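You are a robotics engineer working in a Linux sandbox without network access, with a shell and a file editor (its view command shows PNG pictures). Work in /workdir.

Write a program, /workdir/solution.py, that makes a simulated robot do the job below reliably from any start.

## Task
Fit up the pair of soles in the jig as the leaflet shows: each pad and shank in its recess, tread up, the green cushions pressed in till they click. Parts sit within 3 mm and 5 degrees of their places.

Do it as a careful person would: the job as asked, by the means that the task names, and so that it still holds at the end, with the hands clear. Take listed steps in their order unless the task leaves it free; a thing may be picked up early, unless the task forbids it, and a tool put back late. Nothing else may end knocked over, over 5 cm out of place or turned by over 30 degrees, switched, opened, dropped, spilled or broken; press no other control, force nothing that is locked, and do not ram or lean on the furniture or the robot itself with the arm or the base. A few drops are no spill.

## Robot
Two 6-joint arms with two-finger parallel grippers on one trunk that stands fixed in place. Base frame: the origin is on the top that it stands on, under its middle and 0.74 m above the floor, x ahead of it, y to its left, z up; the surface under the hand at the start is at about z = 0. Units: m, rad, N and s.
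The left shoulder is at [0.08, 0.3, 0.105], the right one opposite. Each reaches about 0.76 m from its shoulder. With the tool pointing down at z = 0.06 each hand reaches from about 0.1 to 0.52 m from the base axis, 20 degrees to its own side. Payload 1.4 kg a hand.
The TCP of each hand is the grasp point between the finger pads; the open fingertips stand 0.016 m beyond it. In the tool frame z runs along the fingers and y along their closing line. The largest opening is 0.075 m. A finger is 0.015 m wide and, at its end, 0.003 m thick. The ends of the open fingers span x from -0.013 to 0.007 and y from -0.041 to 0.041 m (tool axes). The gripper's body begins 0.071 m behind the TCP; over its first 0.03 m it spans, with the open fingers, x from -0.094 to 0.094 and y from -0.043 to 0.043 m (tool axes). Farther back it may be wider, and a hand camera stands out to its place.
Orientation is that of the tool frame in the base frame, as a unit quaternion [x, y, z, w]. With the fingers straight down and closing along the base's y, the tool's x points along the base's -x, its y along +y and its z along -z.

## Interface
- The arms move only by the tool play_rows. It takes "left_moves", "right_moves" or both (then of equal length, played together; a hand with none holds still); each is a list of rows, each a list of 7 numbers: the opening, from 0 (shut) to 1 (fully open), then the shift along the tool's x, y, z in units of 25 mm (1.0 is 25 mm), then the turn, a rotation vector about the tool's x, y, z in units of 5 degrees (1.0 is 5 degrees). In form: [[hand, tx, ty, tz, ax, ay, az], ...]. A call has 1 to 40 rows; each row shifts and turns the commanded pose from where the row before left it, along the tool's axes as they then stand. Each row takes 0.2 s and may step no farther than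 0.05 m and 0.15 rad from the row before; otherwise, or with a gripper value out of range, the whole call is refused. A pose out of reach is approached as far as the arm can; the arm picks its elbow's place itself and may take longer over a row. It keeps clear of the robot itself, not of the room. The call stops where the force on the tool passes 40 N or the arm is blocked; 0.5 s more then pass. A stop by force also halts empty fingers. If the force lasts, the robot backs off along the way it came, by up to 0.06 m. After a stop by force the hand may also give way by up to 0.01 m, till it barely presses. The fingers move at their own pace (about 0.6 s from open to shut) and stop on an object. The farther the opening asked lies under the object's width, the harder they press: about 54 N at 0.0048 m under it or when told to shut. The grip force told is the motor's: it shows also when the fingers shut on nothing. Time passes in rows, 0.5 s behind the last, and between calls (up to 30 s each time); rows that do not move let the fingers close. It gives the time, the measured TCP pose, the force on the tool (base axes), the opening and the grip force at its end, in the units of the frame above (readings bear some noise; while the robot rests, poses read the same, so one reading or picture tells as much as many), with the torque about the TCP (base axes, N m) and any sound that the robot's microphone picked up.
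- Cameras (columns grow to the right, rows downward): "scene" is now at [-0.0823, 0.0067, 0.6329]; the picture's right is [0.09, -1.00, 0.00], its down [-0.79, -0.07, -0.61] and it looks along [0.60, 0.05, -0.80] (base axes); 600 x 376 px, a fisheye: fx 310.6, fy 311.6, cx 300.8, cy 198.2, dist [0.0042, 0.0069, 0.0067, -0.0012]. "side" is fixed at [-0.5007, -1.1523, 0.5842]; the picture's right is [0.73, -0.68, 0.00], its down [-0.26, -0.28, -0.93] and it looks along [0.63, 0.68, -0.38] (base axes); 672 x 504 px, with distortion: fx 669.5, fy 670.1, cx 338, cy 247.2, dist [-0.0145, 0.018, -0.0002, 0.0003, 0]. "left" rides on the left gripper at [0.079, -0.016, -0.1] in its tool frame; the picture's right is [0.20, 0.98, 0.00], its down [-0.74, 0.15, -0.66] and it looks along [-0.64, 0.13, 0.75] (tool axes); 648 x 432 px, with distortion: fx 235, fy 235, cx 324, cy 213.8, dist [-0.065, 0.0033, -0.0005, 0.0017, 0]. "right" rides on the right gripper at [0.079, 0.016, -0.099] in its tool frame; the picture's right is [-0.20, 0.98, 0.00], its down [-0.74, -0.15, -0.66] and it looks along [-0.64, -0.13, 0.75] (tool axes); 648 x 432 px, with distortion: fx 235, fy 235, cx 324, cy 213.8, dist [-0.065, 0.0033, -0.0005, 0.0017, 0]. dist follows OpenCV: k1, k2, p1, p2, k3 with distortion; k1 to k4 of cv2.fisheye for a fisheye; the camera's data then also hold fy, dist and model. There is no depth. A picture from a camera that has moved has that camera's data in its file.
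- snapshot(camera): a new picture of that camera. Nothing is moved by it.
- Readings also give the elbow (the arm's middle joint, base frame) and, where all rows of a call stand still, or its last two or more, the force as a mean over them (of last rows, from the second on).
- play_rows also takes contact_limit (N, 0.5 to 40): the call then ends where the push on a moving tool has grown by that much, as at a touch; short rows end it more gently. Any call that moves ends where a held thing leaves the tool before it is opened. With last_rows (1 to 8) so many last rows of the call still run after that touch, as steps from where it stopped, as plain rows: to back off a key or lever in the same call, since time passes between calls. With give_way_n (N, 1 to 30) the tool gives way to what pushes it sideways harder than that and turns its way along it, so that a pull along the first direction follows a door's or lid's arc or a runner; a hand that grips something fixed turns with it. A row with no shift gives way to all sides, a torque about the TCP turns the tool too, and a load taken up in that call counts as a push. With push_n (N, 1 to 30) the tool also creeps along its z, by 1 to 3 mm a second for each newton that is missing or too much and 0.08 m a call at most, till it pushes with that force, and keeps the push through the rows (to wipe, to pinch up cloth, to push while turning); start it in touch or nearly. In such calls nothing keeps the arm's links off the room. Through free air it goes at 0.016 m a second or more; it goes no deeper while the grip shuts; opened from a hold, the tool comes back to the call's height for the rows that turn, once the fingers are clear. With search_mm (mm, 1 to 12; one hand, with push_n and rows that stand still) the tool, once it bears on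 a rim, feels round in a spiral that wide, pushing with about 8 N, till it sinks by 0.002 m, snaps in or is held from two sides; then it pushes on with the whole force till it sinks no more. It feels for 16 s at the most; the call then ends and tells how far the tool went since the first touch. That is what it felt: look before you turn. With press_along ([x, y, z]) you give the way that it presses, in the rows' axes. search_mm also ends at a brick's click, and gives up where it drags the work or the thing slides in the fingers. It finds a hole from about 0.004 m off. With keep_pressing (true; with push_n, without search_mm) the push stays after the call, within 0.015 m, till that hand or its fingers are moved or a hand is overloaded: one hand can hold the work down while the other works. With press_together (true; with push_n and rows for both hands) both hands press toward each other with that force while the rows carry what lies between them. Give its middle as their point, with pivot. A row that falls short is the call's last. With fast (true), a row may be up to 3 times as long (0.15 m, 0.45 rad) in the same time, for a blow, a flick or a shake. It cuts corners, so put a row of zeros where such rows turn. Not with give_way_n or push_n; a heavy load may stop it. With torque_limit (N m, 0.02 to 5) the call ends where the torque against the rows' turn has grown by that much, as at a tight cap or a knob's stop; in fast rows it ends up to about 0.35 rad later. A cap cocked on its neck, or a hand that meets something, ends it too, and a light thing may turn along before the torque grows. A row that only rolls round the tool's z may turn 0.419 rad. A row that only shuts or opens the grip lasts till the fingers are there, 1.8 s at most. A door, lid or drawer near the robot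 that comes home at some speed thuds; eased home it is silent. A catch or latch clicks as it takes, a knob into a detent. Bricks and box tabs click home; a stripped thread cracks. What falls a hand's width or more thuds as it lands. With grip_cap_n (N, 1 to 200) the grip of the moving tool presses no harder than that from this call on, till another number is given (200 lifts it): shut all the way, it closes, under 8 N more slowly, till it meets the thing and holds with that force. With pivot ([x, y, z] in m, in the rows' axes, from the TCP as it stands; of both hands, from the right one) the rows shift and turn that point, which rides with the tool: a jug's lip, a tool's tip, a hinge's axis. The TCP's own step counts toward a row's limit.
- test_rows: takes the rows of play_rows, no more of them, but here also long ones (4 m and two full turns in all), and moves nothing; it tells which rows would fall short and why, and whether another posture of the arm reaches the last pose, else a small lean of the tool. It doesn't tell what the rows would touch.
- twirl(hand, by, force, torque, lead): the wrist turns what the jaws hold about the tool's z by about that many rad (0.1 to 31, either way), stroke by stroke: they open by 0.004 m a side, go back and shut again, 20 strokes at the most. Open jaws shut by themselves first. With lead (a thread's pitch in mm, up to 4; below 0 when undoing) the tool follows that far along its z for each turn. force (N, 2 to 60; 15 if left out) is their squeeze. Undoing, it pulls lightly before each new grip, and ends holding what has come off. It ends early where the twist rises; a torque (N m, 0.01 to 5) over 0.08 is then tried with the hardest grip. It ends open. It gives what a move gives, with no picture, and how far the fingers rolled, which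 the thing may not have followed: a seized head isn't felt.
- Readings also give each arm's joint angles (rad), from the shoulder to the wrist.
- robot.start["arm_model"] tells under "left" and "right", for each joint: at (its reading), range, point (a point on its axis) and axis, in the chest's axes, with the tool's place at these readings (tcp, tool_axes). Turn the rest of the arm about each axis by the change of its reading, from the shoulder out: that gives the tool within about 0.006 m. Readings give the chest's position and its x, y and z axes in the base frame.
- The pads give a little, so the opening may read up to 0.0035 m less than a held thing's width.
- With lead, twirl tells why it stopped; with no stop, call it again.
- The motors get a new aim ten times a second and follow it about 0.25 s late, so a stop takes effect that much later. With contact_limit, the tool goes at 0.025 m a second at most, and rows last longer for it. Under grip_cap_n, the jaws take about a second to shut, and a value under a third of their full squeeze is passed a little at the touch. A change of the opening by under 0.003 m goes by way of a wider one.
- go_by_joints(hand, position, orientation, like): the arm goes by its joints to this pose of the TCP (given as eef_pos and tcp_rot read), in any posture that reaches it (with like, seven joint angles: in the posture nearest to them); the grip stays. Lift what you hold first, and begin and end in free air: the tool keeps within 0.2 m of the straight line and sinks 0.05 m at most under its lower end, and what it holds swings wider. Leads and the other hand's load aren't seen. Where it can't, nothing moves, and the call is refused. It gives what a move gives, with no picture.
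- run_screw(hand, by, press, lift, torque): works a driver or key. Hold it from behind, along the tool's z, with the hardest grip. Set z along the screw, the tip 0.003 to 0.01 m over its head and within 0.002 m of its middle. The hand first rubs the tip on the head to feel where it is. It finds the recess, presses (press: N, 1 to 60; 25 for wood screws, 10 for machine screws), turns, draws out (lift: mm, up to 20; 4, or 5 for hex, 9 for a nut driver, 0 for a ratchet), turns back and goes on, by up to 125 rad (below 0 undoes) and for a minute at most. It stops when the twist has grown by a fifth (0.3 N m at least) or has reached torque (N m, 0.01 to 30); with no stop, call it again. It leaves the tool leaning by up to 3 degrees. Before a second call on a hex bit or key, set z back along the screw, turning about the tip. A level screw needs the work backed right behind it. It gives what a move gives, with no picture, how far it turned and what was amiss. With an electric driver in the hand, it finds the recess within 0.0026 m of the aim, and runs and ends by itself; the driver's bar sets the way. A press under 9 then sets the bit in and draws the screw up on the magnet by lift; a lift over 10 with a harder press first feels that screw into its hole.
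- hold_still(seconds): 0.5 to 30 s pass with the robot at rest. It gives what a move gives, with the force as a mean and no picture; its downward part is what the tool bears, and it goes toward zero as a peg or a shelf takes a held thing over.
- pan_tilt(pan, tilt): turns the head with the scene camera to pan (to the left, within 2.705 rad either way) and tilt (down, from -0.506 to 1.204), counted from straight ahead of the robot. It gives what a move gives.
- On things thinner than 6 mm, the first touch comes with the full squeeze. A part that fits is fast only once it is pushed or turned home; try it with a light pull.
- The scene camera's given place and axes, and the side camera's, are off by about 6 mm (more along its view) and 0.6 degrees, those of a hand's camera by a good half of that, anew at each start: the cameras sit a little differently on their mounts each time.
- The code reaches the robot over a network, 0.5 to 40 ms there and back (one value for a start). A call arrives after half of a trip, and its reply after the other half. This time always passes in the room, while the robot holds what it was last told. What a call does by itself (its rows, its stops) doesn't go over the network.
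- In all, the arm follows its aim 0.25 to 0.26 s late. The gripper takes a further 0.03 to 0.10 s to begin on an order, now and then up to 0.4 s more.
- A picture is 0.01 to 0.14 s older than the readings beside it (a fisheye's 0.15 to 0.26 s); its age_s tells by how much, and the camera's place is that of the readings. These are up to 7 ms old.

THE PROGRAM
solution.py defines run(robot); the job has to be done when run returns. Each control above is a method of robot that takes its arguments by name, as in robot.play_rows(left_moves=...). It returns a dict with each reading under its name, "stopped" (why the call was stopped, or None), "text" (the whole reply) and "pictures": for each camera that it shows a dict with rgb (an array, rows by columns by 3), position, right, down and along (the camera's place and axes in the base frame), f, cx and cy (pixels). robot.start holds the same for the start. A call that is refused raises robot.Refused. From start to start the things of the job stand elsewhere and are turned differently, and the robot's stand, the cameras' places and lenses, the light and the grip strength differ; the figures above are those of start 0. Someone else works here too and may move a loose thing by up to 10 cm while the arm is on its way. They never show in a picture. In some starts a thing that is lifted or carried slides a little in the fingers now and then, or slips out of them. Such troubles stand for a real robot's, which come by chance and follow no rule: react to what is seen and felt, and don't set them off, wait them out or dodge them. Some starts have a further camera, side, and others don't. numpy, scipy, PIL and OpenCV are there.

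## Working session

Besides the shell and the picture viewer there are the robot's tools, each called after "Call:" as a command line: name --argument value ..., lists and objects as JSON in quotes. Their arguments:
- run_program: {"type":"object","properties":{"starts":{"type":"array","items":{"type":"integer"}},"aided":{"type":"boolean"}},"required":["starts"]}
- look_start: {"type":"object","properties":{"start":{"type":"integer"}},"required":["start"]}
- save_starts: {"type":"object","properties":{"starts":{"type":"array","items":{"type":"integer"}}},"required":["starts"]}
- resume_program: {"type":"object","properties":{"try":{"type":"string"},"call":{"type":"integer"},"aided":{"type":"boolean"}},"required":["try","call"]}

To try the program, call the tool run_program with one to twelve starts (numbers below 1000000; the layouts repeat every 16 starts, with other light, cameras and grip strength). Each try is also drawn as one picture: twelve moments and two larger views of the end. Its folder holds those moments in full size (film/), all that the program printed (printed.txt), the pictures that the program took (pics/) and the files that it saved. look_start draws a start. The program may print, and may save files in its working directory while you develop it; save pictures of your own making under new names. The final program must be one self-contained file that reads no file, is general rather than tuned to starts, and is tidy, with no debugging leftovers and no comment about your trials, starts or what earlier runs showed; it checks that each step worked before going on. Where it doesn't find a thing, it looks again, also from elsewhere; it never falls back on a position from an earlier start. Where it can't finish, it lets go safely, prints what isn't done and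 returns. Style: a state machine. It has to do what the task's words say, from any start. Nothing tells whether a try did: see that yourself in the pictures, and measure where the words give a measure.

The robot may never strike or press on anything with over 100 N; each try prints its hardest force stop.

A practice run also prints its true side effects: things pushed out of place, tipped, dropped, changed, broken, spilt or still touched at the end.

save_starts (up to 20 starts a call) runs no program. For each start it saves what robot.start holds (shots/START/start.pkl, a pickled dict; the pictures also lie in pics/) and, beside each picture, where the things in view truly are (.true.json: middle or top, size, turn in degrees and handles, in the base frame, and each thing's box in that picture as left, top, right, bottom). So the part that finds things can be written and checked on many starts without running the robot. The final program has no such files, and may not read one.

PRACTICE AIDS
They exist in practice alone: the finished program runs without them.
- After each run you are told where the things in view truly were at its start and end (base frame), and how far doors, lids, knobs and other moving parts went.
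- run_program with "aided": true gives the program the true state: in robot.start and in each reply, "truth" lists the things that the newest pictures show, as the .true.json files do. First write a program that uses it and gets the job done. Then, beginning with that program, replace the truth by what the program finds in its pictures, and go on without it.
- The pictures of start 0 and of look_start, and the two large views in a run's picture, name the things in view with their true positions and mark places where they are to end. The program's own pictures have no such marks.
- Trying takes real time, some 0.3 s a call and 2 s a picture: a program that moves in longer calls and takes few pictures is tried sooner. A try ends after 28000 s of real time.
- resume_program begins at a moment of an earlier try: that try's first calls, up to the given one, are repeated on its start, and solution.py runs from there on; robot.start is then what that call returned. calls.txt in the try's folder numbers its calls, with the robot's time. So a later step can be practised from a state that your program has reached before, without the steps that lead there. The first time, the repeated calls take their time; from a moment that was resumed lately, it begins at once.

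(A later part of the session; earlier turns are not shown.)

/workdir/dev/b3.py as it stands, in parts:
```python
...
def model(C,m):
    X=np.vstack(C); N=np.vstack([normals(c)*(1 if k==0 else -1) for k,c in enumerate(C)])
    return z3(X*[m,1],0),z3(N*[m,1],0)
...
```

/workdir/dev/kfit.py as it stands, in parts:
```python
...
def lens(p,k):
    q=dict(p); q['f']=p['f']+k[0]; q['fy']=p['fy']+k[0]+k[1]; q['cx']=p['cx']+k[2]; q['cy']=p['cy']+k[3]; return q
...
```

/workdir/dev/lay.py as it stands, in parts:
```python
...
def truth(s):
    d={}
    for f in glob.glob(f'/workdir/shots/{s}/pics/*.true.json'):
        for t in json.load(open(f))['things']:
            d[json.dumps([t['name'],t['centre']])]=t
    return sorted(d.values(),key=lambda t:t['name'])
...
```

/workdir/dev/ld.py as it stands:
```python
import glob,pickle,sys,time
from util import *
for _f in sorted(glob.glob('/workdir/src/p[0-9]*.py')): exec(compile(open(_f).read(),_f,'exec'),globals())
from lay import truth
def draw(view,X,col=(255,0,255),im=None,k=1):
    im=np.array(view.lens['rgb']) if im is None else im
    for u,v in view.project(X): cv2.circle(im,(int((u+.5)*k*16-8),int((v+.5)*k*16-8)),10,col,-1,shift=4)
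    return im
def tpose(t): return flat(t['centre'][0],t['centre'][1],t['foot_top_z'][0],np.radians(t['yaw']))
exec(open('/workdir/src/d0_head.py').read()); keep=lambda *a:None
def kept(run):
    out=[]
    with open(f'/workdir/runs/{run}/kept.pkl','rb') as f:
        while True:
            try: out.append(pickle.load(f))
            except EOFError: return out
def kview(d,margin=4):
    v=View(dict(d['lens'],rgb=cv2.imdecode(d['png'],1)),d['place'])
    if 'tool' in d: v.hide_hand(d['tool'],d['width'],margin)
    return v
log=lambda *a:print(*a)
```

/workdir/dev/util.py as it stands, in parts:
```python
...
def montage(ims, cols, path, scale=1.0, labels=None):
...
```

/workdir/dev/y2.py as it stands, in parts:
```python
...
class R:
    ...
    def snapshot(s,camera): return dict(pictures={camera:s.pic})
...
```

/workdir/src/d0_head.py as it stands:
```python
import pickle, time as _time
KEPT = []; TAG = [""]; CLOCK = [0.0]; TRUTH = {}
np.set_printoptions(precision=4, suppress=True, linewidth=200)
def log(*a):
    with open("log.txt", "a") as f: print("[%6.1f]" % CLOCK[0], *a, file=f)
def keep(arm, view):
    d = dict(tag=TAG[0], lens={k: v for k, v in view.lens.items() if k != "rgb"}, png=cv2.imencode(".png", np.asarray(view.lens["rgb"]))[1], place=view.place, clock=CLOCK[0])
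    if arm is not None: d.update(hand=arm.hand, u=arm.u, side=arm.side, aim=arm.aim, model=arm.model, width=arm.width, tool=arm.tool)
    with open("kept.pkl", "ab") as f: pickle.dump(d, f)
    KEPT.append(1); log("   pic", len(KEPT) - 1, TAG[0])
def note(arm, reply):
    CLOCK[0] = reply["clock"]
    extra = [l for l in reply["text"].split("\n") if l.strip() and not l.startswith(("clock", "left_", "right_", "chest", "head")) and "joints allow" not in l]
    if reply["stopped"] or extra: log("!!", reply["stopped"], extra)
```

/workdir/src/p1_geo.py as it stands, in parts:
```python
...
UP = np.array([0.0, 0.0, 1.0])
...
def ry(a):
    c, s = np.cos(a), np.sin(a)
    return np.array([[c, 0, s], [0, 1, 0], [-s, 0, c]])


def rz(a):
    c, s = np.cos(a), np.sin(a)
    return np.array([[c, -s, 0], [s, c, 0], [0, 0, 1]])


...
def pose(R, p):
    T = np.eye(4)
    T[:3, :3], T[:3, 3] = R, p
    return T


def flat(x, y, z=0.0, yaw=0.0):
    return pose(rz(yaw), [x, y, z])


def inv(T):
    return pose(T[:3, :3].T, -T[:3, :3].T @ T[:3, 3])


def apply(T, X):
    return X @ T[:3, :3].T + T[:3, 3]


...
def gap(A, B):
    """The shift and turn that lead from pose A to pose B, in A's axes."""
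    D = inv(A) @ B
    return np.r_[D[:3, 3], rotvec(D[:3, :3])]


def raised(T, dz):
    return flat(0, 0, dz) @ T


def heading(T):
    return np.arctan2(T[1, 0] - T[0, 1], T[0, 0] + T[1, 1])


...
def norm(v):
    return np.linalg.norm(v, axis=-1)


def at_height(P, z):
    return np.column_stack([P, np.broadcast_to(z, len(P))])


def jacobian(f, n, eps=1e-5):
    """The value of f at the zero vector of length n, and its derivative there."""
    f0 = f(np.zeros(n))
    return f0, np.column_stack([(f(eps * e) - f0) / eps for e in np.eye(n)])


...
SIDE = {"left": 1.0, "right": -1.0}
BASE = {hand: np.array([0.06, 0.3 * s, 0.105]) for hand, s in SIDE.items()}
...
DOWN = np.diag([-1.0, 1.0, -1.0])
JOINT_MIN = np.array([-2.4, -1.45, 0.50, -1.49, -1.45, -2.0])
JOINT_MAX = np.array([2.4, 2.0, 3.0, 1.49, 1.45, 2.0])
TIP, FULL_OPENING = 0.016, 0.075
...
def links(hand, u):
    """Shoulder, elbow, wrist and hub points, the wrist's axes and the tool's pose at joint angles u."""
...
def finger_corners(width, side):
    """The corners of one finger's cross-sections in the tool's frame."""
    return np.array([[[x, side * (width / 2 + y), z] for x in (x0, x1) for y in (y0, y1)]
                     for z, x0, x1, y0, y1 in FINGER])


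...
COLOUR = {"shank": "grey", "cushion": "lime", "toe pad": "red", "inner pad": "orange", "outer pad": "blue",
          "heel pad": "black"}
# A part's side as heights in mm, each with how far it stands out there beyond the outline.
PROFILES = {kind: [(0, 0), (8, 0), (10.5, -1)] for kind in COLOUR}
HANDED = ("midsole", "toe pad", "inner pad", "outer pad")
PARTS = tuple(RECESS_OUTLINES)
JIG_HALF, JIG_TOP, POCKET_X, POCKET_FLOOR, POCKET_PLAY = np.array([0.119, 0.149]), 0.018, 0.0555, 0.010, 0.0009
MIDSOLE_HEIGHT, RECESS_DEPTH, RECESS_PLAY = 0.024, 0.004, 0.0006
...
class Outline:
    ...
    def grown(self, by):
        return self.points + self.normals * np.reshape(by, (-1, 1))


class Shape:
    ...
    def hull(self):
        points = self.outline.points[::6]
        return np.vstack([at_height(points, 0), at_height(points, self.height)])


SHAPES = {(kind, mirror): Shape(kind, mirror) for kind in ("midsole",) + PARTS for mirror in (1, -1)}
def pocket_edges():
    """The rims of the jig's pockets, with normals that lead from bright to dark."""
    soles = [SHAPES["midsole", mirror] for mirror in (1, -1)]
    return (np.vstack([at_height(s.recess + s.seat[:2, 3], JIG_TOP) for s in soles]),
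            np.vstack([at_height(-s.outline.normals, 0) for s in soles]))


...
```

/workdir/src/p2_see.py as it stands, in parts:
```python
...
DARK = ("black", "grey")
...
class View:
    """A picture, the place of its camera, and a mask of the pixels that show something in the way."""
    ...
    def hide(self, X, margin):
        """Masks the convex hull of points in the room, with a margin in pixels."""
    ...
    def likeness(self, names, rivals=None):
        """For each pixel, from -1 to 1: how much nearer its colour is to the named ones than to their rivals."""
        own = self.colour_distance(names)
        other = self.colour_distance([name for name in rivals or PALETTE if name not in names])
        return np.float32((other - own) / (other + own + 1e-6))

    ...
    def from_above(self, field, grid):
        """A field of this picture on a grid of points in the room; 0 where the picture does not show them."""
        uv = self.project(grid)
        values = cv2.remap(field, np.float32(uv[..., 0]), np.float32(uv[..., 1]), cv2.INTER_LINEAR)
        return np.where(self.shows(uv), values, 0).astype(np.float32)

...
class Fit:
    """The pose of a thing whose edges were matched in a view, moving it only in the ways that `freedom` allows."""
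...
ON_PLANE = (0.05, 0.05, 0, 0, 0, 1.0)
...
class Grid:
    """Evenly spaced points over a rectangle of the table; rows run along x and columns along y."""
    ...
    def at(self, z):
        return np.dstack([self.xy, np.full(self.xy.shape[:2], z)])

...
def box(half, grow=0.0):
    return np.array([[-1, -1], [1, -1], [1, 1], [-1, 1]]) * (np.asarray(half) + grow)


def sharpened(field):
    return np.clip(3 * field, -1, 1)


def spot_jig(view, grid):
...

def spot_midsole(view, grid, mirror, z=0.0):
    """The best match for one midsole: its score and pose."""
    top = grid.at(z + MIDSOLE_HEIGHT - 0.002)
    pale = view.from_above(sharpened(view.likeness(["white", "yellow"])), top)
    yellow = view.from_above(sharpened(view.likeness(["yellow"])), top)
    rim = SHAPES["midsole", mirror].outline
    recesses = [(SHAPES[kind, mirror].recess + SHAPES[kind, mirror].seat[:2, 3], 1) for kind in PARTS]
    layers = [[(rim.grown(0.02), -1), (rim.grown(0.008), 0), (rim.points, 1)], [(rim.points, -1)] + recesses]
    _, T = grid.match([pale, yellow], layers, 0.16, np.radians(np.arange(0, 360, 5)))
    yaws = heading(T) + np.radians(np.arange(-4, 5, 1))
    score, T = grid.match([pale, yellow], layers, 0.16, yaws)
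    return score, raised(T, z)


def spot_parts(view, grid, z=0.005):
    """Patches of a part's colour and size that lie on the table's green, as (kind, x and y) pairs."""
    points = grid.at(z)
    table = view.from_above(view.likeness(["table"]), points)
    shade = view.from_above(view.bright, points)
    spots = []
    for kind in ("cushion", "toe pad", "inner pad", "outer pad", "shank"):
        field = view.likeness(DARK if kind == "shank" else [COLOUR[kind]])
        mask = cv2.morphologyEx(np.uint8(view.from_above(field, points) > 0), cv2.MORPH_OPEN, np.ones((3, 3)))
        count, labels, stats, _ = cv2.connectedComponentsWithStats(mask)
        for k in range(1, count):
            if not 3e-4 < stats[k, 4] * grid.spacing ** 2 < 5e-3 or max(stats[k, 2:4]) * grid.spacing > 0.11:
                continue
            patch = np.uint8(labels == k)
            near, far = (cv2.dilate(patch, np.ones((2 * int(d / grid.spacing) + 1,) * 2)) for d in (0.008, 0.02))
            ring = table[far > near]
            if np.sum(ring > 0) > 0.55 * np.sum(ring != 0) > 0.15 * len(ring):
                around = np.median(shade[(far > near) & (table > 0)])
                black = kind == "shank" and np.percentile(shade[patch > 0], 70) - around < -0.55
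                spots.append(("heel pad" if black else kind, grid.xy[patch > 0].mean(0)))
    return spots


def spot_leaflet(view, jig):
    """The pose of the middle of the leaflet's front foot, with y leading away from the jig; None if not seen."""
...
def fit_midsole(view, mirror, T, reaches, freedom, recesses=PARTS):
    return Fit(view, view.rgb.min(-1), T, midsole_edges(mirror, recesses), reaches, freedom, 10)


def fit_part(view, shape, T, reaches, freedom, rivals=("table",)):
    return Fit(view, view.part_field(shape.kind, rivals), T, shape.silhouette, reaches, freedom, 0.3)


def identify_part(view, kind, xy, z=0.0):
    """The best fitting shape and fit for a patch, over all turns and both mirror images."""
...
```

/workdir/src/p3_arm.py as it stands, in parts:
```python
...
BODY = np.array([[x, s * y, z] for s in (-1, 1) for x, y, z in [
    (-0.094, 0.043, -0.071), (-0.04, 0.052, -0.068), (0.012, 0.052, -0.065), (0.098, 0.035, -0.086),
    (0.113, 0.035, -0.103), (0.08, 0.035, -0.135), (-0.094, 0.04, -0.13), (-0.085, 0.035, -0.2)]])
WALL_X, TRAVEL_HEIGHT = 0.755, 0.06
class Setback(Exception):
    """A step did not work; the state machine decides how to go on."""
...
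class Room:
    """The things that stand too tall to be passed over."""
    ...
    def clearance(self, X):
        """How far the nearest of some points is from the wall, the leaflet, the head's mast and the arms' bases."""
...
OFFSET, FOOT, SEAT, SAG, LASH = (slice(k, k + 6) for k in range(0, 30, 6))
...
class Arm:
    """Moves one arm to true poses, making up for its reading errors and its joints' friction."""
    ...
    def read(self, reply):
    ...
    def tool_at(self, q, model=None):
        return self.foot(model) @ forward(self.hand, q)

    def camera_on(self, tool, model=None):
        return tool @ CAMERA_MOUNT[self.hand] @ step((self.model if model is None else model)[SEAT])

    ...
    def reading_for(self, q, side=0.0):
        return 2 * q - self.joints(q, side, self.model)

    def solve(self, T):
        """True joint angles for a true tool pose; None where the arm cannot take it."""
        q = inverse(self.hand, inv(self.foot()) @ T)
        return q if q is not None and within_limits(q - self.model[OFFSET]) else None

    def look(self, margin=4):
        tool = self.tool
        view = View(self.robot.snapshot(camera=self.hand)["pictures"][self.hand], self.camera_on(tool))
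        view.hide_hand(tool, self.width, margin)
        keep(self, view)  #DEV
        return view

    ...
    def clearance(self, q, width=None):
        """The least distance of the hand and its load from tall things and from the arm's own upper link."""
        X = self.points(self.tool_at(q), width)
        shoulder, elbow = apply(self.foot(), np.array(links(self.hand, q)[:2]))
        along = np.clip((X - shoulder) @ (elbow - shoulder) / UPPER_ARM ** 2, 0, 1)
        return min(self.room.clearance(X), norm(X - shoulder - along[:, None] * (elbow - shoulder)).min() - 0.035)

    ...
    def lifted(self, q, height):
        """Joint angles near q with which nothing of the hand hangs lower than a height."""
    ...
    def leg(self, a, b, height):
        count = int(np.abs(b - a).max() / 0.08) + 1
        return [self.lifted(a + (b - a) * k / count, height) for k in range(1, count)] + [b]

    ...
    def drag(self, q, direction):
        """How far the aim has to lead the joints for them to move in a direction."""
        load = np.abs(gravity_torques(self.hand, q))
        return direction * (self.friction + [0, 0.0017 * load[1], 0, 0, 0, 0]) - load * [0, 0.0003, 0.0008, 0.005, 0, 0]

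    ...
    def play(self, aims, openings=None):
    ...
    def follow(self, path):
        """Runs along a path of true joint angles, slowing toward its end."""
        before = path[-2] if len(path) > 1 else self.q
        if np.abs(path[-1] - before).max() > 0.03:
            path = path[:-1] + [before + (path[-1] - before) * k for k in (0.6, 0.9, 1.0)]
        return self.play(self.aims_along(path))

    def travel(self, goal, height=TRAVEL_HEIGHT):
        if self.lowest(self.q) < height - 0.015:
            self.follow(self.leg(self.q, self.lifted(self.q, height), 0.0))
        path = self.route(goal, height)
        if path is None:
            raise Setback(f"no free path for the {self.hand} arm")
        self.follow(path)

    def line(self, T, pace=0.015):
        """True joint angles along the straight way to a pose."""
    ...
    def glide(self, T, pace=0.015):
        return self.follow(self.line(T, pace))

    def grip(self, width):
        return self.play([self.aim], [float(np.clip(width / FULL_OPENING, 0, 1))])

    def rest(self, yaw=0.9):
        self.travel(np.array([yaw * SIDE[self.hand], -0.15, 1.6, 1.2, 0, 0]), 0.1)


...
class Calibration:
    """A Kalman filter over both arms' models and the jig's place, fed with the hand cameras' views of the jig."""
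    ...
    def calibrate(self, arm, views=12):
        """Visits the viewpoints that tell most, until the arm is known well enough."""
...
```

View /workdir/v/a.png

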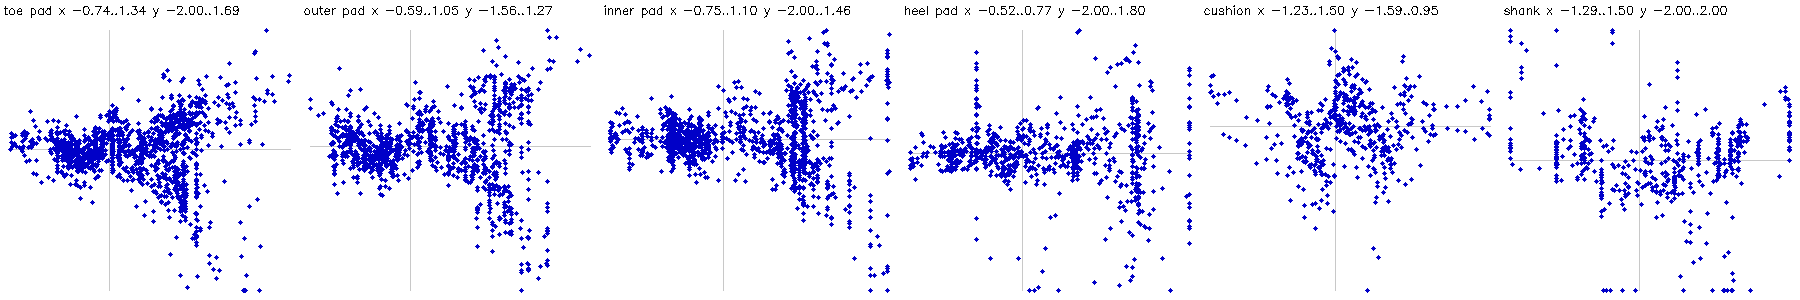

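```bash
cd /workdir/src; python - <<'E'
def sub(f,a,b,n=1):
    s=open(f).read(); assert s.count(a)>=1,(f,a); open(f,'w').write(s.replace(a,b))
sub('p1_geo.py','PROFILES = {kind: [(0, 0), (8, 0), (10.5, -1)] for kind in COLOUR}','''PROFILES = {"shank": [(0, 0.6), (7.5, 0.6), (9.7, 0)], "cushion": [(0, 0.4), (7.5, 0.4), (9.7, -1.5)],
            "toe pad": [(0, 0), (8.5, 0), (10.7, -1)], "inner pad": [(0, 0.1), (8.5, 0.1), (10.7, -1.2)],
            "outer pad": [(0, 0.3), (8, 0.3), (10.7, -0.8)], "heel pad": [(0, -0.1), (8, -0.1), (10.7, -1.2)]}''')
sub('p3_arm.py','''    def grip(self, width):''','''    def settle(self, T, across=0.001, height=0.0007, turn=0.006, tries=6):
        """Brings the tool to a pose by short corrections; tells whether it came within the tolerances."""
        goal = self.solve(T)
        if goal is None:
            raise Setback(f"a pose is out of the {self.hand} arm's reach")
        scale = np.array([across, across, height, 0.012, 0.012, turn])
        extra = np.zeros((2, 6))
        for attempt in range(tries + 1):
            q, axes = self.q, np.kron(np.eye(2), T[:3, :3]) / scale[:, None]
            miss, J = jacobian(lambda d: axes @ gap(T, self.tool_at(q + d)), 6)
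            log("   settle", (miss * scale * 1e3).round(1))  #DEV
            if np.abs(miss).max() < 1 or attempt == tries:
                return bool(np.abs(miss).max() < 1)
            change = self.fewest_joints(miss, J)
            way = np.sign(change)
            slack = way * np.where(way > 0, extra[0], extra[1])
            moving = self.reading_for(q + change, way) + self.drag(q, way) + slack
            resting = self.u + np.clip(self.aim - self.u, self.drag(q, -0.6), self.drag(q, 0.6))
            self.play([np.where(way != 0, moving, resting)])
            short = (q + change - self.q) * way
            STEPS.append((q, change, self.q - q, self.aim - self.u, self.drag(q, way), slack))  #DEV
            extra += [way > 0, way < 0] * np.clip(np.where(short > 0.8 * np.abs(change), short + 0.001, short), -0.004, 0.004)

    @staticmethod
    def fewest_joints(miss, J):
        """The joint changes that best remove an error, given that each joint that moves also errs a little."""
        def outcome(chosen):
            change = np.zeros(6)
            change[chosen] = -np.linalg.lstsq(J[:, chosen], miss, rcond=None)[0]
            return np.sum((miss + J @ change) ** 2) + 0.0012 ** 2 * np.sum(J[:, chosen] ** 2), change
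        choices = [list(c) for n in range(1, 7) for c in itertools.combinations(range(6), n)]
        return min(map(outcome, choices), key=lambda pair: pair[0])[1]

    def grip(self, width):''')
sub('d0_head.py','KEPT = [];','KEPT = []; STEPS = [];')
E
cat > p4_plan.py <<'E'
# ---------------------------------------------------------------------------------------------------- planning

class Thing:
    """A loose item. Its shape is None until a close look has told how it lies."""

    def __init__(self, kind, T, shape=None):
        self.kind, self.pose, self.shape = kind, T, shape

    @property
    def xy(self):
        return self.pose[:2, 3]

    @property
    def top(self):
        return self.pose[2, 3] + SHAPES[self.kind, 1].height

    def footprint(self):
        if self.shape is None:
            angles = np.arange(16) * np.pi / 8
            return self.xy + (SHAPES[self.kind, 1].radius + 0.005) * np.column_stack([np.cos(angles), np.sin(angles)])
        return apply(self.pose, at_height(self.shape.outline.points, 0))[:, :2]


class Relief:
    """A map of how high things stand on the table."""

    def __init__(self, room, arms, things):
        self.room, self.low, self.spacing = room, np.array([-0.2, -1.1]), 0.002
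        self.heights = np.zeros((550, 1100), np.float32)
        areas = [(apply(room.jig, at_height(box(JIG_HALF), 0))[:, :2], JIG_TOP)]
        areas += [(apply(arm.foot(), BASE[arm.hand])[:2] + box((0.04, 0.105)), 0.02) for arm in arms.values()]
        areas += [(thing.footprint(), thing.top) for thing in things]
        for points, height in sorted(areas, key=lambda area: area[1]):
            cv2.fillPoly(self.heights, [np.int32(16 * (points - self.low)[:, ::-1] / self.spacing)], height, shift=4)
        self.padded = cv2.dilate(self.heights, np.ones((3, 3)))
        self.distances = cv2.distanceTransform(np.uint8(self.heights == 0), cv2.DIST_L2, 5) * self.spacing

    def cells(self, X):
        index = np.int32((X[..., :2] - self.low) / self.spacing + 0.5)
        return np.clip(index[..., 0], 0, 549), np.clip(index[..., 1], 0, 1099)

    def headroom(self, X):
        return np.min(X[:, 2] - self.padded[self.cells(X)])

    def space(self, X):
        """How far points are from anything else on the table and from the ends of the working area."""
        sideways = 0.6 - np.abs(X[:, 1] - self.room.jig[1, 3])
        return min(self.distances[self.cells(X)].min(), self.room.clearance(X), sideways.min(), X[:, 0].min())


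class Grasp:
    """One way for an arm to hold an item: the tool's pose in the item's frame."""

    def __init__(self, arm, shape, grip, flip, tilt):
        point, angle, self.width = grip
        self.arm, self.shape, self.tilt = arm, shape, tilt
        R = rz(angle - np.pi / 2 + flip) @ ry(tilt) @ DOWN
        tips = finger_corners(0, 1)[:2].reshape(-1, 3) @ R.T
        lowest = tips[np.argmin(tips[:, 2] + 0.3 * norm(tips[:, :2] - tips[:4, :2].mean(0)))]
        height = 0.0105 if shape.kind == "midsole" else 0.0035
        centre = np.array([*point, height]) - [*(0.5 * lowest[:2]), tips[:, 2].min()]
        self.tool = pose(R, centre)
        self.opening = min(self.width + 0.02, FULL_OPENING)

    def strain(self, T, relief=None):
        """How awkward the grasp is with the item at a pose; infinite where it cannot be done."""
        arm, tool = self.arm, T @ self.tool
        q = arm.solve(tool)
        if q is None or arm.solve(hover(tool, 0.035)) is None:
            return np.inf
        slack = np.minimum(q - arm.model[OFFSET] - JOINT_MIN, JOINT_MAX + arm.model[OFFSET] - q).min()
        body = apply(tool, BODY)[:, 2].min() - max(T[2, 3], 0.0)
        if slack < 0.05 or body < 0.035 or arm.clearance(q, self.opening) < 0.01:
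            return np.inf
        if relief is not None:
            fingers = np.vstack([finger_corners(w, side)[:4].reshape(-1, 3) for side in (-1, 1)
                                 for w in (self.width + 0.01, self.opening + 0.004)])
            if relief.headroom(apply(tool, np.vstack([fingers, BODY]))) < 0.0005:
                return np.inf
        return 0.02 / slack + 0.1 * abs(q[5]) + max(0.0, 1.0 - q[2])


def hover(tool, height):
    """A tool pose drawn back by a height, partly along the fingers."""
    way = UP - tool[:3, 2]
    return pose(tool[:3, :3], tool[:3, 3] + height * way / way[2])


def grasps(arms, shape):
    """All grasps of an item, the plainest first."""
    tilts = np.radians([0, -10, 10, -20, 20, -30, 30, -40])
    return [Grasp(arm, shape, grip, flip, tilt) for tilt in tilts for grip in shape.grips
            for arm in arms.values() for flip in (0, np.pi)]


def plan_move(arms, thing, place, relief):
    """A grasp and a pose to take a thing to: its place if one grasp will do, else a free spot on the way."""
    shape = thing.shape
    every = grasps(arms, shape)
    at_start = {g: g.strain(thing.pose, relief) + 2 * abs(g.tilt) for g in every}
    at_place = {g: g.strain(place) + 2 * abs(g.tilt) for g in every if abs(g.tilt) < 0.4}
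    direct = min(at_place, key=lambda g: at_start[g] + at_place[g])
    if np.isfinite(at_start[direct] + at_place[direct]):
        return direct, place
    first = sorted((g for g in every if np.isfinite(at_start[g])), key=at_start.get)[:6]
    second = sorted((g for g in at_place if np.isfinite(at_place[g])), key=at_place.get)[:4]
    if not first:
        return None, None
    rim = at_height(np.vstack([shape.outline.points[::4], 0.5 * shape.outline.points[::8]]), 0)
    spots = [flat(x, y, 0, yaw) for x in np.arange(0.12, 0.52, 0.02) for y in np.arange(-0.7, 0.71, 0.02)
             if relief.space(np.array([[x, y, 0]])) > 0.04 for yaw in np.radians(np.arange(0, 360, 20))]
    spots.sort(key=lambda T: norm(T[:2, 3] - thing.xy) + norm(T[:2, 3] - place[:2, 3]))
    options = []
    for T in spots:
        space = relief.space(apply(T, rim))
        if space < 0.018:
            continue
        onward = min((g.strain(T, relief) + at_place[g] for g in second), default=np.inf)
        if np.isfinite(onward):
            cost, grasp = min(((g.strain(T, relief) + at_start[g], g) for g in first), key=lambda pair: pair[0])
            if np.isfinite(cost):
                options.append((cost + onward + 0.01 / space, grasp, T))
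        if len(options) == 60:
            break
    return min(options, key=lambda option: option[0])[1:] if options else (None, None)


def viewpoint(arms, target, height=0.075, skip=0):
    """An arm and joint angles with which its camera has a close, clear view of a point."""
    options = []
    for arm in arms.values():
        out = target[:2] - BASE[arm.hand][:2]
        bearing = np.arctan2(out[1], out[0])
        for tilt, back, roll in itertools.product((0, 0.25, 0.5, -0.25, -0.5), (0, 0.04, 0.08, 0.13, -0.04, -0.08),
                                                  (0, 0.8, -0.8, 1.6, -1.6)):
            T = pose(rz(bearing) @ ry(-tilt) @ rz(roll) @ DOWN, target + rz(bearing) @ [-back, 0, height])
            x, y, z = apply(inv(arm.camera_on(T)), target)
            if not (abs(x) < 0.8 * z and -0.6 * z < y < -0.2 * z + 0.1 * abs(x)):
                continue
            q = arm.solve(T)
            if q is not None and arm.clearance(q, FULL_OPENING) > 0.02 and arm.lowest(q) > 0.05:
                eye = arm.camera_on(T)[:3, 3] - target
                options.append((10 * norm(eye) + 2 * norm(eye[:2]) / eye[2] + 0.2 * abs(roll) + norm(out), arm, q))
    options.sort(key=lambda option: option[0])
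    return options[min(skip, len(options) - 1)][1:] if options else (None, None)


E
cat > p5_job.py <<'E'
# ----------------------------------------------------------------------------------------------------- the job

TABLE = Grid((-0.01, -0.95), (0.76, 0.85), 0.003)
ON_SOLE = ("white", "yellow")


class Job:
    def __init__(self, robot):
        self.robot, self.room = robot, Room()
        self.arms = {hand: Arm(robot, hand, self.room) for hand in SIDE}
        self.head_seat = np.eye(4)
        self.loose, self.seated = [], {}
        self.thing = self.arm = self.grasp = self.target = self.held = None

    # Looking.

    def head_view(self, pan):
        self.robot.pan_tilt(pan=float(pan), tilt=0.98)
        self.robot.hold_still(seconds=0.5)
        view = View(self.robot.snapshot(camera="scene")["pictures"]["scene"])
        view.place = view.place @ self.head_seat
        keep(None, view)  #DEV
        return view

    def hide_arms(self, view):
        cube = 0.035 * np.array(list(itertools.product((-1, 1), repeat=3)))
        for arm in self.arms.values():
            foot = apply(arm.foot(), BASE[arm.hand]) * [1, 1, 0]
            joints = np.vstack([foot + 0.035 * UP, apply(arm.foot(), np.array(links(arm.hand, arm.q)[:4]))])
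            for a, b in zip(joints, joints[1:]):
                view.hide(np.vstack([a + cube, b + cube]), 2)
            view.hide(arm.points(arm.tool), 4)
            view.hide(foot + at_height(box((0.038, 0.102)), 0.01), 1)

    def park(self):
        for arm in self.arms.values():
            arm.rest(1.9)

    def spot_things(self, views):
        """The loose things in the head camera's views."""
        things = []
        for view in views:
            self.hide_arms(view)
            for kind, xy in spot_parts(view, TABLE):
                if abs(xy[1] - self.room.jig[1, 3]) < 0.66 and all(norm(xy - t.xy) > 0.025 for t in things):
                    things.append(Thing(kind, flat(*xy)))
        for mirror in (1, -1):
            if ("midsole", mirror) not in self.seated:
                score, T = max((spot_midsole(view, mirror) for view in views), key=lambda pair: pair[0])
                if score > 0.5:
                    things.append(Thing("midsole", T, SHAPES["midsole", mirror]))
        log("things", [(t.kind, *t.xy.round(3).tolist()) for t in things])  #DEV
        return things

    def prepare(self):
        self.park()
        views = [self.head_view(pan) for pan in (0.55, 0.0, -0.55)]
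        score, self.room.jig = spot_jig(views[1], Grid((0.1, -0.6), (0.64, 0.6), 0.006))
        self.room.leaflet = spot_leaflet(views[1], self.room.jig)
        seen_at = self.room.jig
        calibration = Calibration(self.arms, self.room)
        for arm in self.arms.values():
            arm.rest(0.3)
            calibration.calibrate(arm)
            arm.rest(1.9)
        view = views[1]
        fit = Fit(view, view.rgb[..., 0], seen_at, pocket_edges(), (4, 3, 2, 2), (0.01, 0.01, 0.006, 0.003, 0.003, 0.03), 4)
        self.head_seat = inv(view.place) @ self.room.jig @ inv(fit.pose) @ view.place
        log("head", fit.support, (gap(np.eye(4), self.head_seat) * 1e3).round(1))  #DEV
        for view in views:
            view.place = view.place @ self.head_seat
        self.room.leaflet = spot_leaflet(views[1], self.room.jig)
        self.loose = self.spot_things(views)

    def relief(self):
        others = [t for t in self.loose + list(self.seated.values()) if t is not self.thing]
        return Relief(self.room, self.arms, others)

    def use(self, arm):
        """Makes an arm the working one, with the other out of its way."""
        for other in self.arms.values():
            if other is not arm and other.q[0] * SIDE[other.hand] < 0.8:
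                other.rest()
        self.arm = arm

    def refit(self, view, thing, reaches, freedom=ON_PLANE):
        if thing.kind == "midsole":
            return fit_midsole(view, thing.shape.mirror, thing.pose, reaches, freedom)
        return fit_part(view, thing.shape, thing.pose, reaches, freedom)

    def recognise(self, view, thing):
        """Finds a thing near where it is thought to lie, and notes its shape and pose; tells whether it was there."""
        if thing.shape is not None:
            fit = self.refit(view, thing, (8, 6, 4, 2, 2))
            log("   refit", thing.kind, round(fit.support, 2), round(fit.seen, 2), (gap(thing.pose, fit.pose) * 1e3).round(1))  #DEV
            if fit.support > 0.65 and fit.seen > 0.4:
                thing.pose = fit.pose
                return True
        if thing.kind == "midsole":
            score, T = spot_midsole(view, thing.shape.mirror)
            fit = fit_midsole(view, thing.shape.mirror, T, (8, 6, 4, 2, 2), ON_PLANE)
            fits = [(thing.shape, fit)]
        else:
            spots = [xy for kind, xy in spot_parts(view, Grid(thing.xy - 0.16, thing.xy + 0.16, 0.0015))
                     if kind == thing.kind or {COLOUR[kind], COLOUR[thing.kind]} == set(DARK)]
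            others = [t for t in self.loose if t is not thing]
            spots = [xy for xy in spots if all(norm(xy - t.xy) > min(0.025, norm(xy - thing.xy)) for t in others)]
            spots.sort(key=lambda xy: norm(xy - thing.xy))
            fits = (identify_part(view, thing.kind, xy) for xy in spots[:3])
        for shape, fit in fits:
            log("   found", shape.name, round(fit.support, 2), round(fit.seen, 2), fit.pose[:3, 3], np.degrees(heading(fit.pose)).round(1))  #DEV
            if fit.support > 0.6 and fit.seen > 0.5:
                thing.shape, thing.pose = shape, fit.pose
                return True
        return False

    def place_of(self, shape):
        base = self.room.jig if shape.kind == "midsole" else self.seated["midsole", shape.mirror].pose
        return base @ shape.seat

    # The states.

    def find(self):
        thing = self.thing
        arm, q = viewpoint(self.arms, np.array([*thing.xy, thing.top]), 0.14 if thing.kind == "midsole" else 0.075)
        self.use(arm)
        arm.opening = 1.0
        arm.travel(q)
        view = arm.look()
        if not self.recognise(view, thing):
            raise Setback(f"no {thing.kind} where it was seen")
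        for other in self.loose:
            if other.shape is None and norm(other.xy - thing.xy) < 0.12:
                self.recognise(view, other)
        return "plan"

    def plan(self):
        thing = self.thing
        if thing.kind not in HANDED:
            free = [SHAPES[thing.kind, m] for m in (1, -1) if (thing.kind, m) not in self.seated]
            thing.shape = min(free, key=lambda shape: norm(self.place_of(shape)[:2, 3] - thing.xy))
        place = self.place_of(thing.shape)
        if thing.kind == "cushion":
            place = place @ flat(0, 0, 0, 0)
        self.grasp, self.target = plan_move(self.arms, thing, place, self.relief())
        self.final = self.target is place
        log("plan", thing.shape.name, self.grasp and (self.grasp.arm.hand, np.degrees(self.grasp.tilt).round(), self.final, self.target[:2, 3]))  #DEV
        return "fetch" if self.grasp is None else "pick"

    def pick(self):
        thing, grasp, arm = self.thing, self.grasp, self.grasp.arm
        self.use(arm)
        arm.opening = grasp.opening / FULL_OPENING
        planned = thing.pose
        above = arm.solve(hover(planned @ grasp.tool, 0.035))
        arm.travel(arm.lifted(above, TRAVEL_HEIGHT))
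        arm.follow(arm.leg(arm.q, above, 0.0))
        if not self.recognise(arm.look(), thing):
            return "find"
        moved = gap(planned, thing.pose)
        if norm(moved[:3]) > 0.012 or norm(moved[3:]) > 0.1:
            return "plan"
        T = thing.pose @ grasp.tool
        arm.follow(arm.line(hover(T, 0.015)) + [arm.solve(hover(T, d)) for d in (0.008, 0.003, 0.001)])
        arm.settle(T, across=0.002, turn=0.015)
        arm.grip(0.0)
        log("   width %.1f of %.1f" % (arm.width * 1e3, grasp.width * 1e3), (gap(T, arm.tool) * 1e3).round(1))  #DEV
        if abs(arm.width - grasp.width + 0.0015) > 0.005:
            raise Setback(f"the {thing.kind} is not in the fingers")
        fit = self.refit(arm.look(), thing, (6, 4, 2, 2))
        log("   gripped", round(fit.support, 2), round(fit.seen, 2), (gap(thing.pose, fit.pose) * 1e3).round(1))  #DEV
        self.held = inv(arm.tool) @ fit.pose
        arm.load = apply(self.held, thing.shape.hull())
        arm.glide(hover(arm.tool, 0.03))
        return "place" if self.final else "set_down"

    def carry_to(self, T):
        arm = self.arm
        above = arm.solve(T @ inv(self.held))
        arm.travel(arm.lifted(above, TRAVEL_HEIGHT))
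        arm.follow(arm.leg(arm.q, above, 0.0))

    def let_go(self, extra=0.008):
        arm = self.arm
        arm.grip(arm.width + extra)
        arm.load, self.held = np.zeros((0, 3)), None
        arm.glide(hover(arm.tool, 0.03))

    def set_down(self):
        arm, thing = self.arm, self.thing
        self.carry_to(raised(self.target, 0.02))
        arm.glide(raised(self.target, -0.002) @ inv(self.held), 0.008)
        T = arm.tool @ self.held
        thing.pose = flat(*T[:2, 3], 0, heading(T))
        self.let_go(0.016)
        return "find"


E
python - <<'E'
s=open('/workdir/src/p2_see.py').read()
a=s.index('def spot_midsole'); b=s.index('def spot_parts')
s=s[:a]+'''def spot_midsole(view, mirror, z=0.0):
    """The best match for one midsole among the patches of its recesses' yellow: its score and pose."""
    pale, yellow = (sharpened(view.likeness(names)) for names in (["white", "yellow"], ["yellow"]))
    rim, height = SHAPES["midsole", mirror].outline, z + MIDSOLE_HEIGHT - 0.002
    recesses = [(SHAPES[kind, mirror].recess + SHAPES[kind, mirror].seat[:2, 3], 1) for kind in PARTS]
    layers = [[(rim.grown(0.02), -1), (rim.grown(0.008), 0), (rim.points, 1)], [(rim.points, -1)] + recesses]

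    def match(middle, half, spacing, yaws):
        grid = Grid(middle - half, middle + half, spacing)
        return grid.match([view.from_above(field, grid.at(height)) for field in (pale, yellow)], layers, 0.16, yaws)

    table = Grid((0, -0.95), (0.7, 0.85), 0.004)
    patches = cv2.morphologyEx(np.uint8(view.from_above(yellow, table.at(height)) > 0), cv2.MORPH_OPEN, np.ones((3, 3)))
    count, labels, stats, _ = cv2.connectedComponentsWithStats(cv2.dilate(patches, np.ones((7, 7))))
    best = (0.0, np.eye(4))
    for k in 1 + np.argsort(-stats[1:, 4])[:4]:
        if stats[k, 4] * table.spacing ** 2 > 0.005:
            _, T = match(table.xy[labels == k].mean(0), 0.22, 0.006, np.radians(np.arange(0, 360, 6)))
            found = match(T[:2, 3], 0.17, 0.003, heading(T) + np.radians(np.arange(-4, 5, 1)))
            best = max(best, found, key=lambda pair: pair[0])
    return best[0], raised(best[1], z)


'''+s[b:]
open('/workdir/src/p2_see.py','w').write(s)
E
cd ../dev; cat > y12.py <<'E'
from ld import *
ims=[]
for s in (1,4,6,12):
    run=f'005_start{s}'; K=kept(run); st=pickle.load(open(f'../shots/{s}/start.pkl','rb')); T=truth(s)
    class R: start=st
    job=Job(R); views=[kview(k) for k in K[:3]]; _,J=spot_jig(views[1],Grid((0.1,-0.55),(0.62,0.55),0.006)); state=pickle.load(open(f'../runs/{run}/cal.pkl','rb'))[0]
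    job.room.jig=flat(state[54],state[55],0,state[56]); view=views[1]
    for k,a in enumerate(job.arms.values()): a.u=np.array([1.9*SIDE[a.hand],-0.15,1.6,1.2,0,0]); a.model[6:9]=state[27*k+6:27*k+9]
    fit = Fit(view, view.rgb[..., 0], J, pocket_edges(), (4, 3, 2, 2), (0.01, 0.01, 0.006, 0.003, 0.003, 0.03), 4)
    seat = inv(view.place) @ job.room.jig @ inv(fit.pose) @ view.place; print(fit.support,gap(np.eye(4),seat)*1e3)
    for v in views: v.place=v.place@seat
    job.room.leaflet=spot_leaflet(views[1],job.room.jig); print(job.room.leaflet[:2,3],[t['centre'] for t in T if t['name']=='leaflet'])
    t0=time.time(); import ld; ld.log=lambda *a:None; th=job.spot_things(views); print(time.time()-t0,len(th))
    print([(t.kind[:3],min((round(1e3*norm(t.xy-x['centre'][:2])),t.kind in x['name']) for x in T)) for t in th])
    for v in views: im=np.array(v.lens['rgb']); im[v.hidden>0]//=2; im[v.hidden>0,0]+=100; ims.append(im)
montage(ims,3,'../v/a.png')
E
python y12.py | sed 's/np.float64//g'
```

```text
0.9689690091436184 [ 3.294   1.9763  0.2623 -0.7176 -0.0249  1.5503]
[0.5403 0.0028] [[0.644, 0.004, 0.133]]
11.48542833328247 18
[('cus', (5, True)), ('cus', (1, True)), ('toe', (2, True)), ('toe', (3, True)), ('inn', (2, True)), ('inn', (4, True)), ('out', (6, True)), ('out', (3, True)), ('sha', (67, False)), ('hee', (4, True)), ('sha', (110, False)), ('sha', (6, True)), ('hee', (1, True)), ('sha', (3, True)), ('sha', (62, False)), ('sha', (280, False)), ('mid', (4, True)), ('mid', (4, True))]
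0.9604720179058576 [-5.0963  4.4378 11.7281  2.4127 -6.4157 -3.505 ]
[ 0.5651 -0.1622] [[0.656, -0.154, 0.133]]
7.152876377105713 12
[('cus', (3, True)), ('toe', (1, True)), ('inn', (3, True)), ('out', (1, True)), ('sha', (103, False)), ('hee', (2, True)), ('sha', (3, True)), ('inn', (0, True)), ('out', (15, True)), ('hee', (161, False)), ('mid', (4, True)), ('mid', (1, True))]
0.9752411038114229 [ 5.5437  2.0597  1.9065  0.9827 -4.1256 -4.9574]
[ 0.5719 -0.2587] [[0.664, -0.251, 0.133]]
5.533344507217407 14
[('cus', (2, True)), ('cus', (2, True)), ('toe', (4, True)), ('inn', (2, True)), ('inn', (4, True)), ('out', (2, True)), ('sha', (99, False)), ('hee', (5, True)), ('sha', (4, True)), ('sha', (3, True)), ('toe', (3, True)), ('hee', (4, True)), ('mid', (5, True)), ('mid', (2, True))]
0.97366080995578 [ 1.9173  2.1019 -0.8822  2.4957  1.826   4.2357]
[ 0.5338 -0.305 ] []
11.227604627609253 12
[('cus', (1, True)), ('cus', (2, True)), ('toe', (1, True)), ('inn', (2, True)), ('inn', (2, True)), ('out', (2, True)), ('sha', (97, False)), ('sha', (1, True)), ('hee', (3, True)), ('sha', (2, True)), ('mid', (4, True)), ('mid', (3, True))]
```

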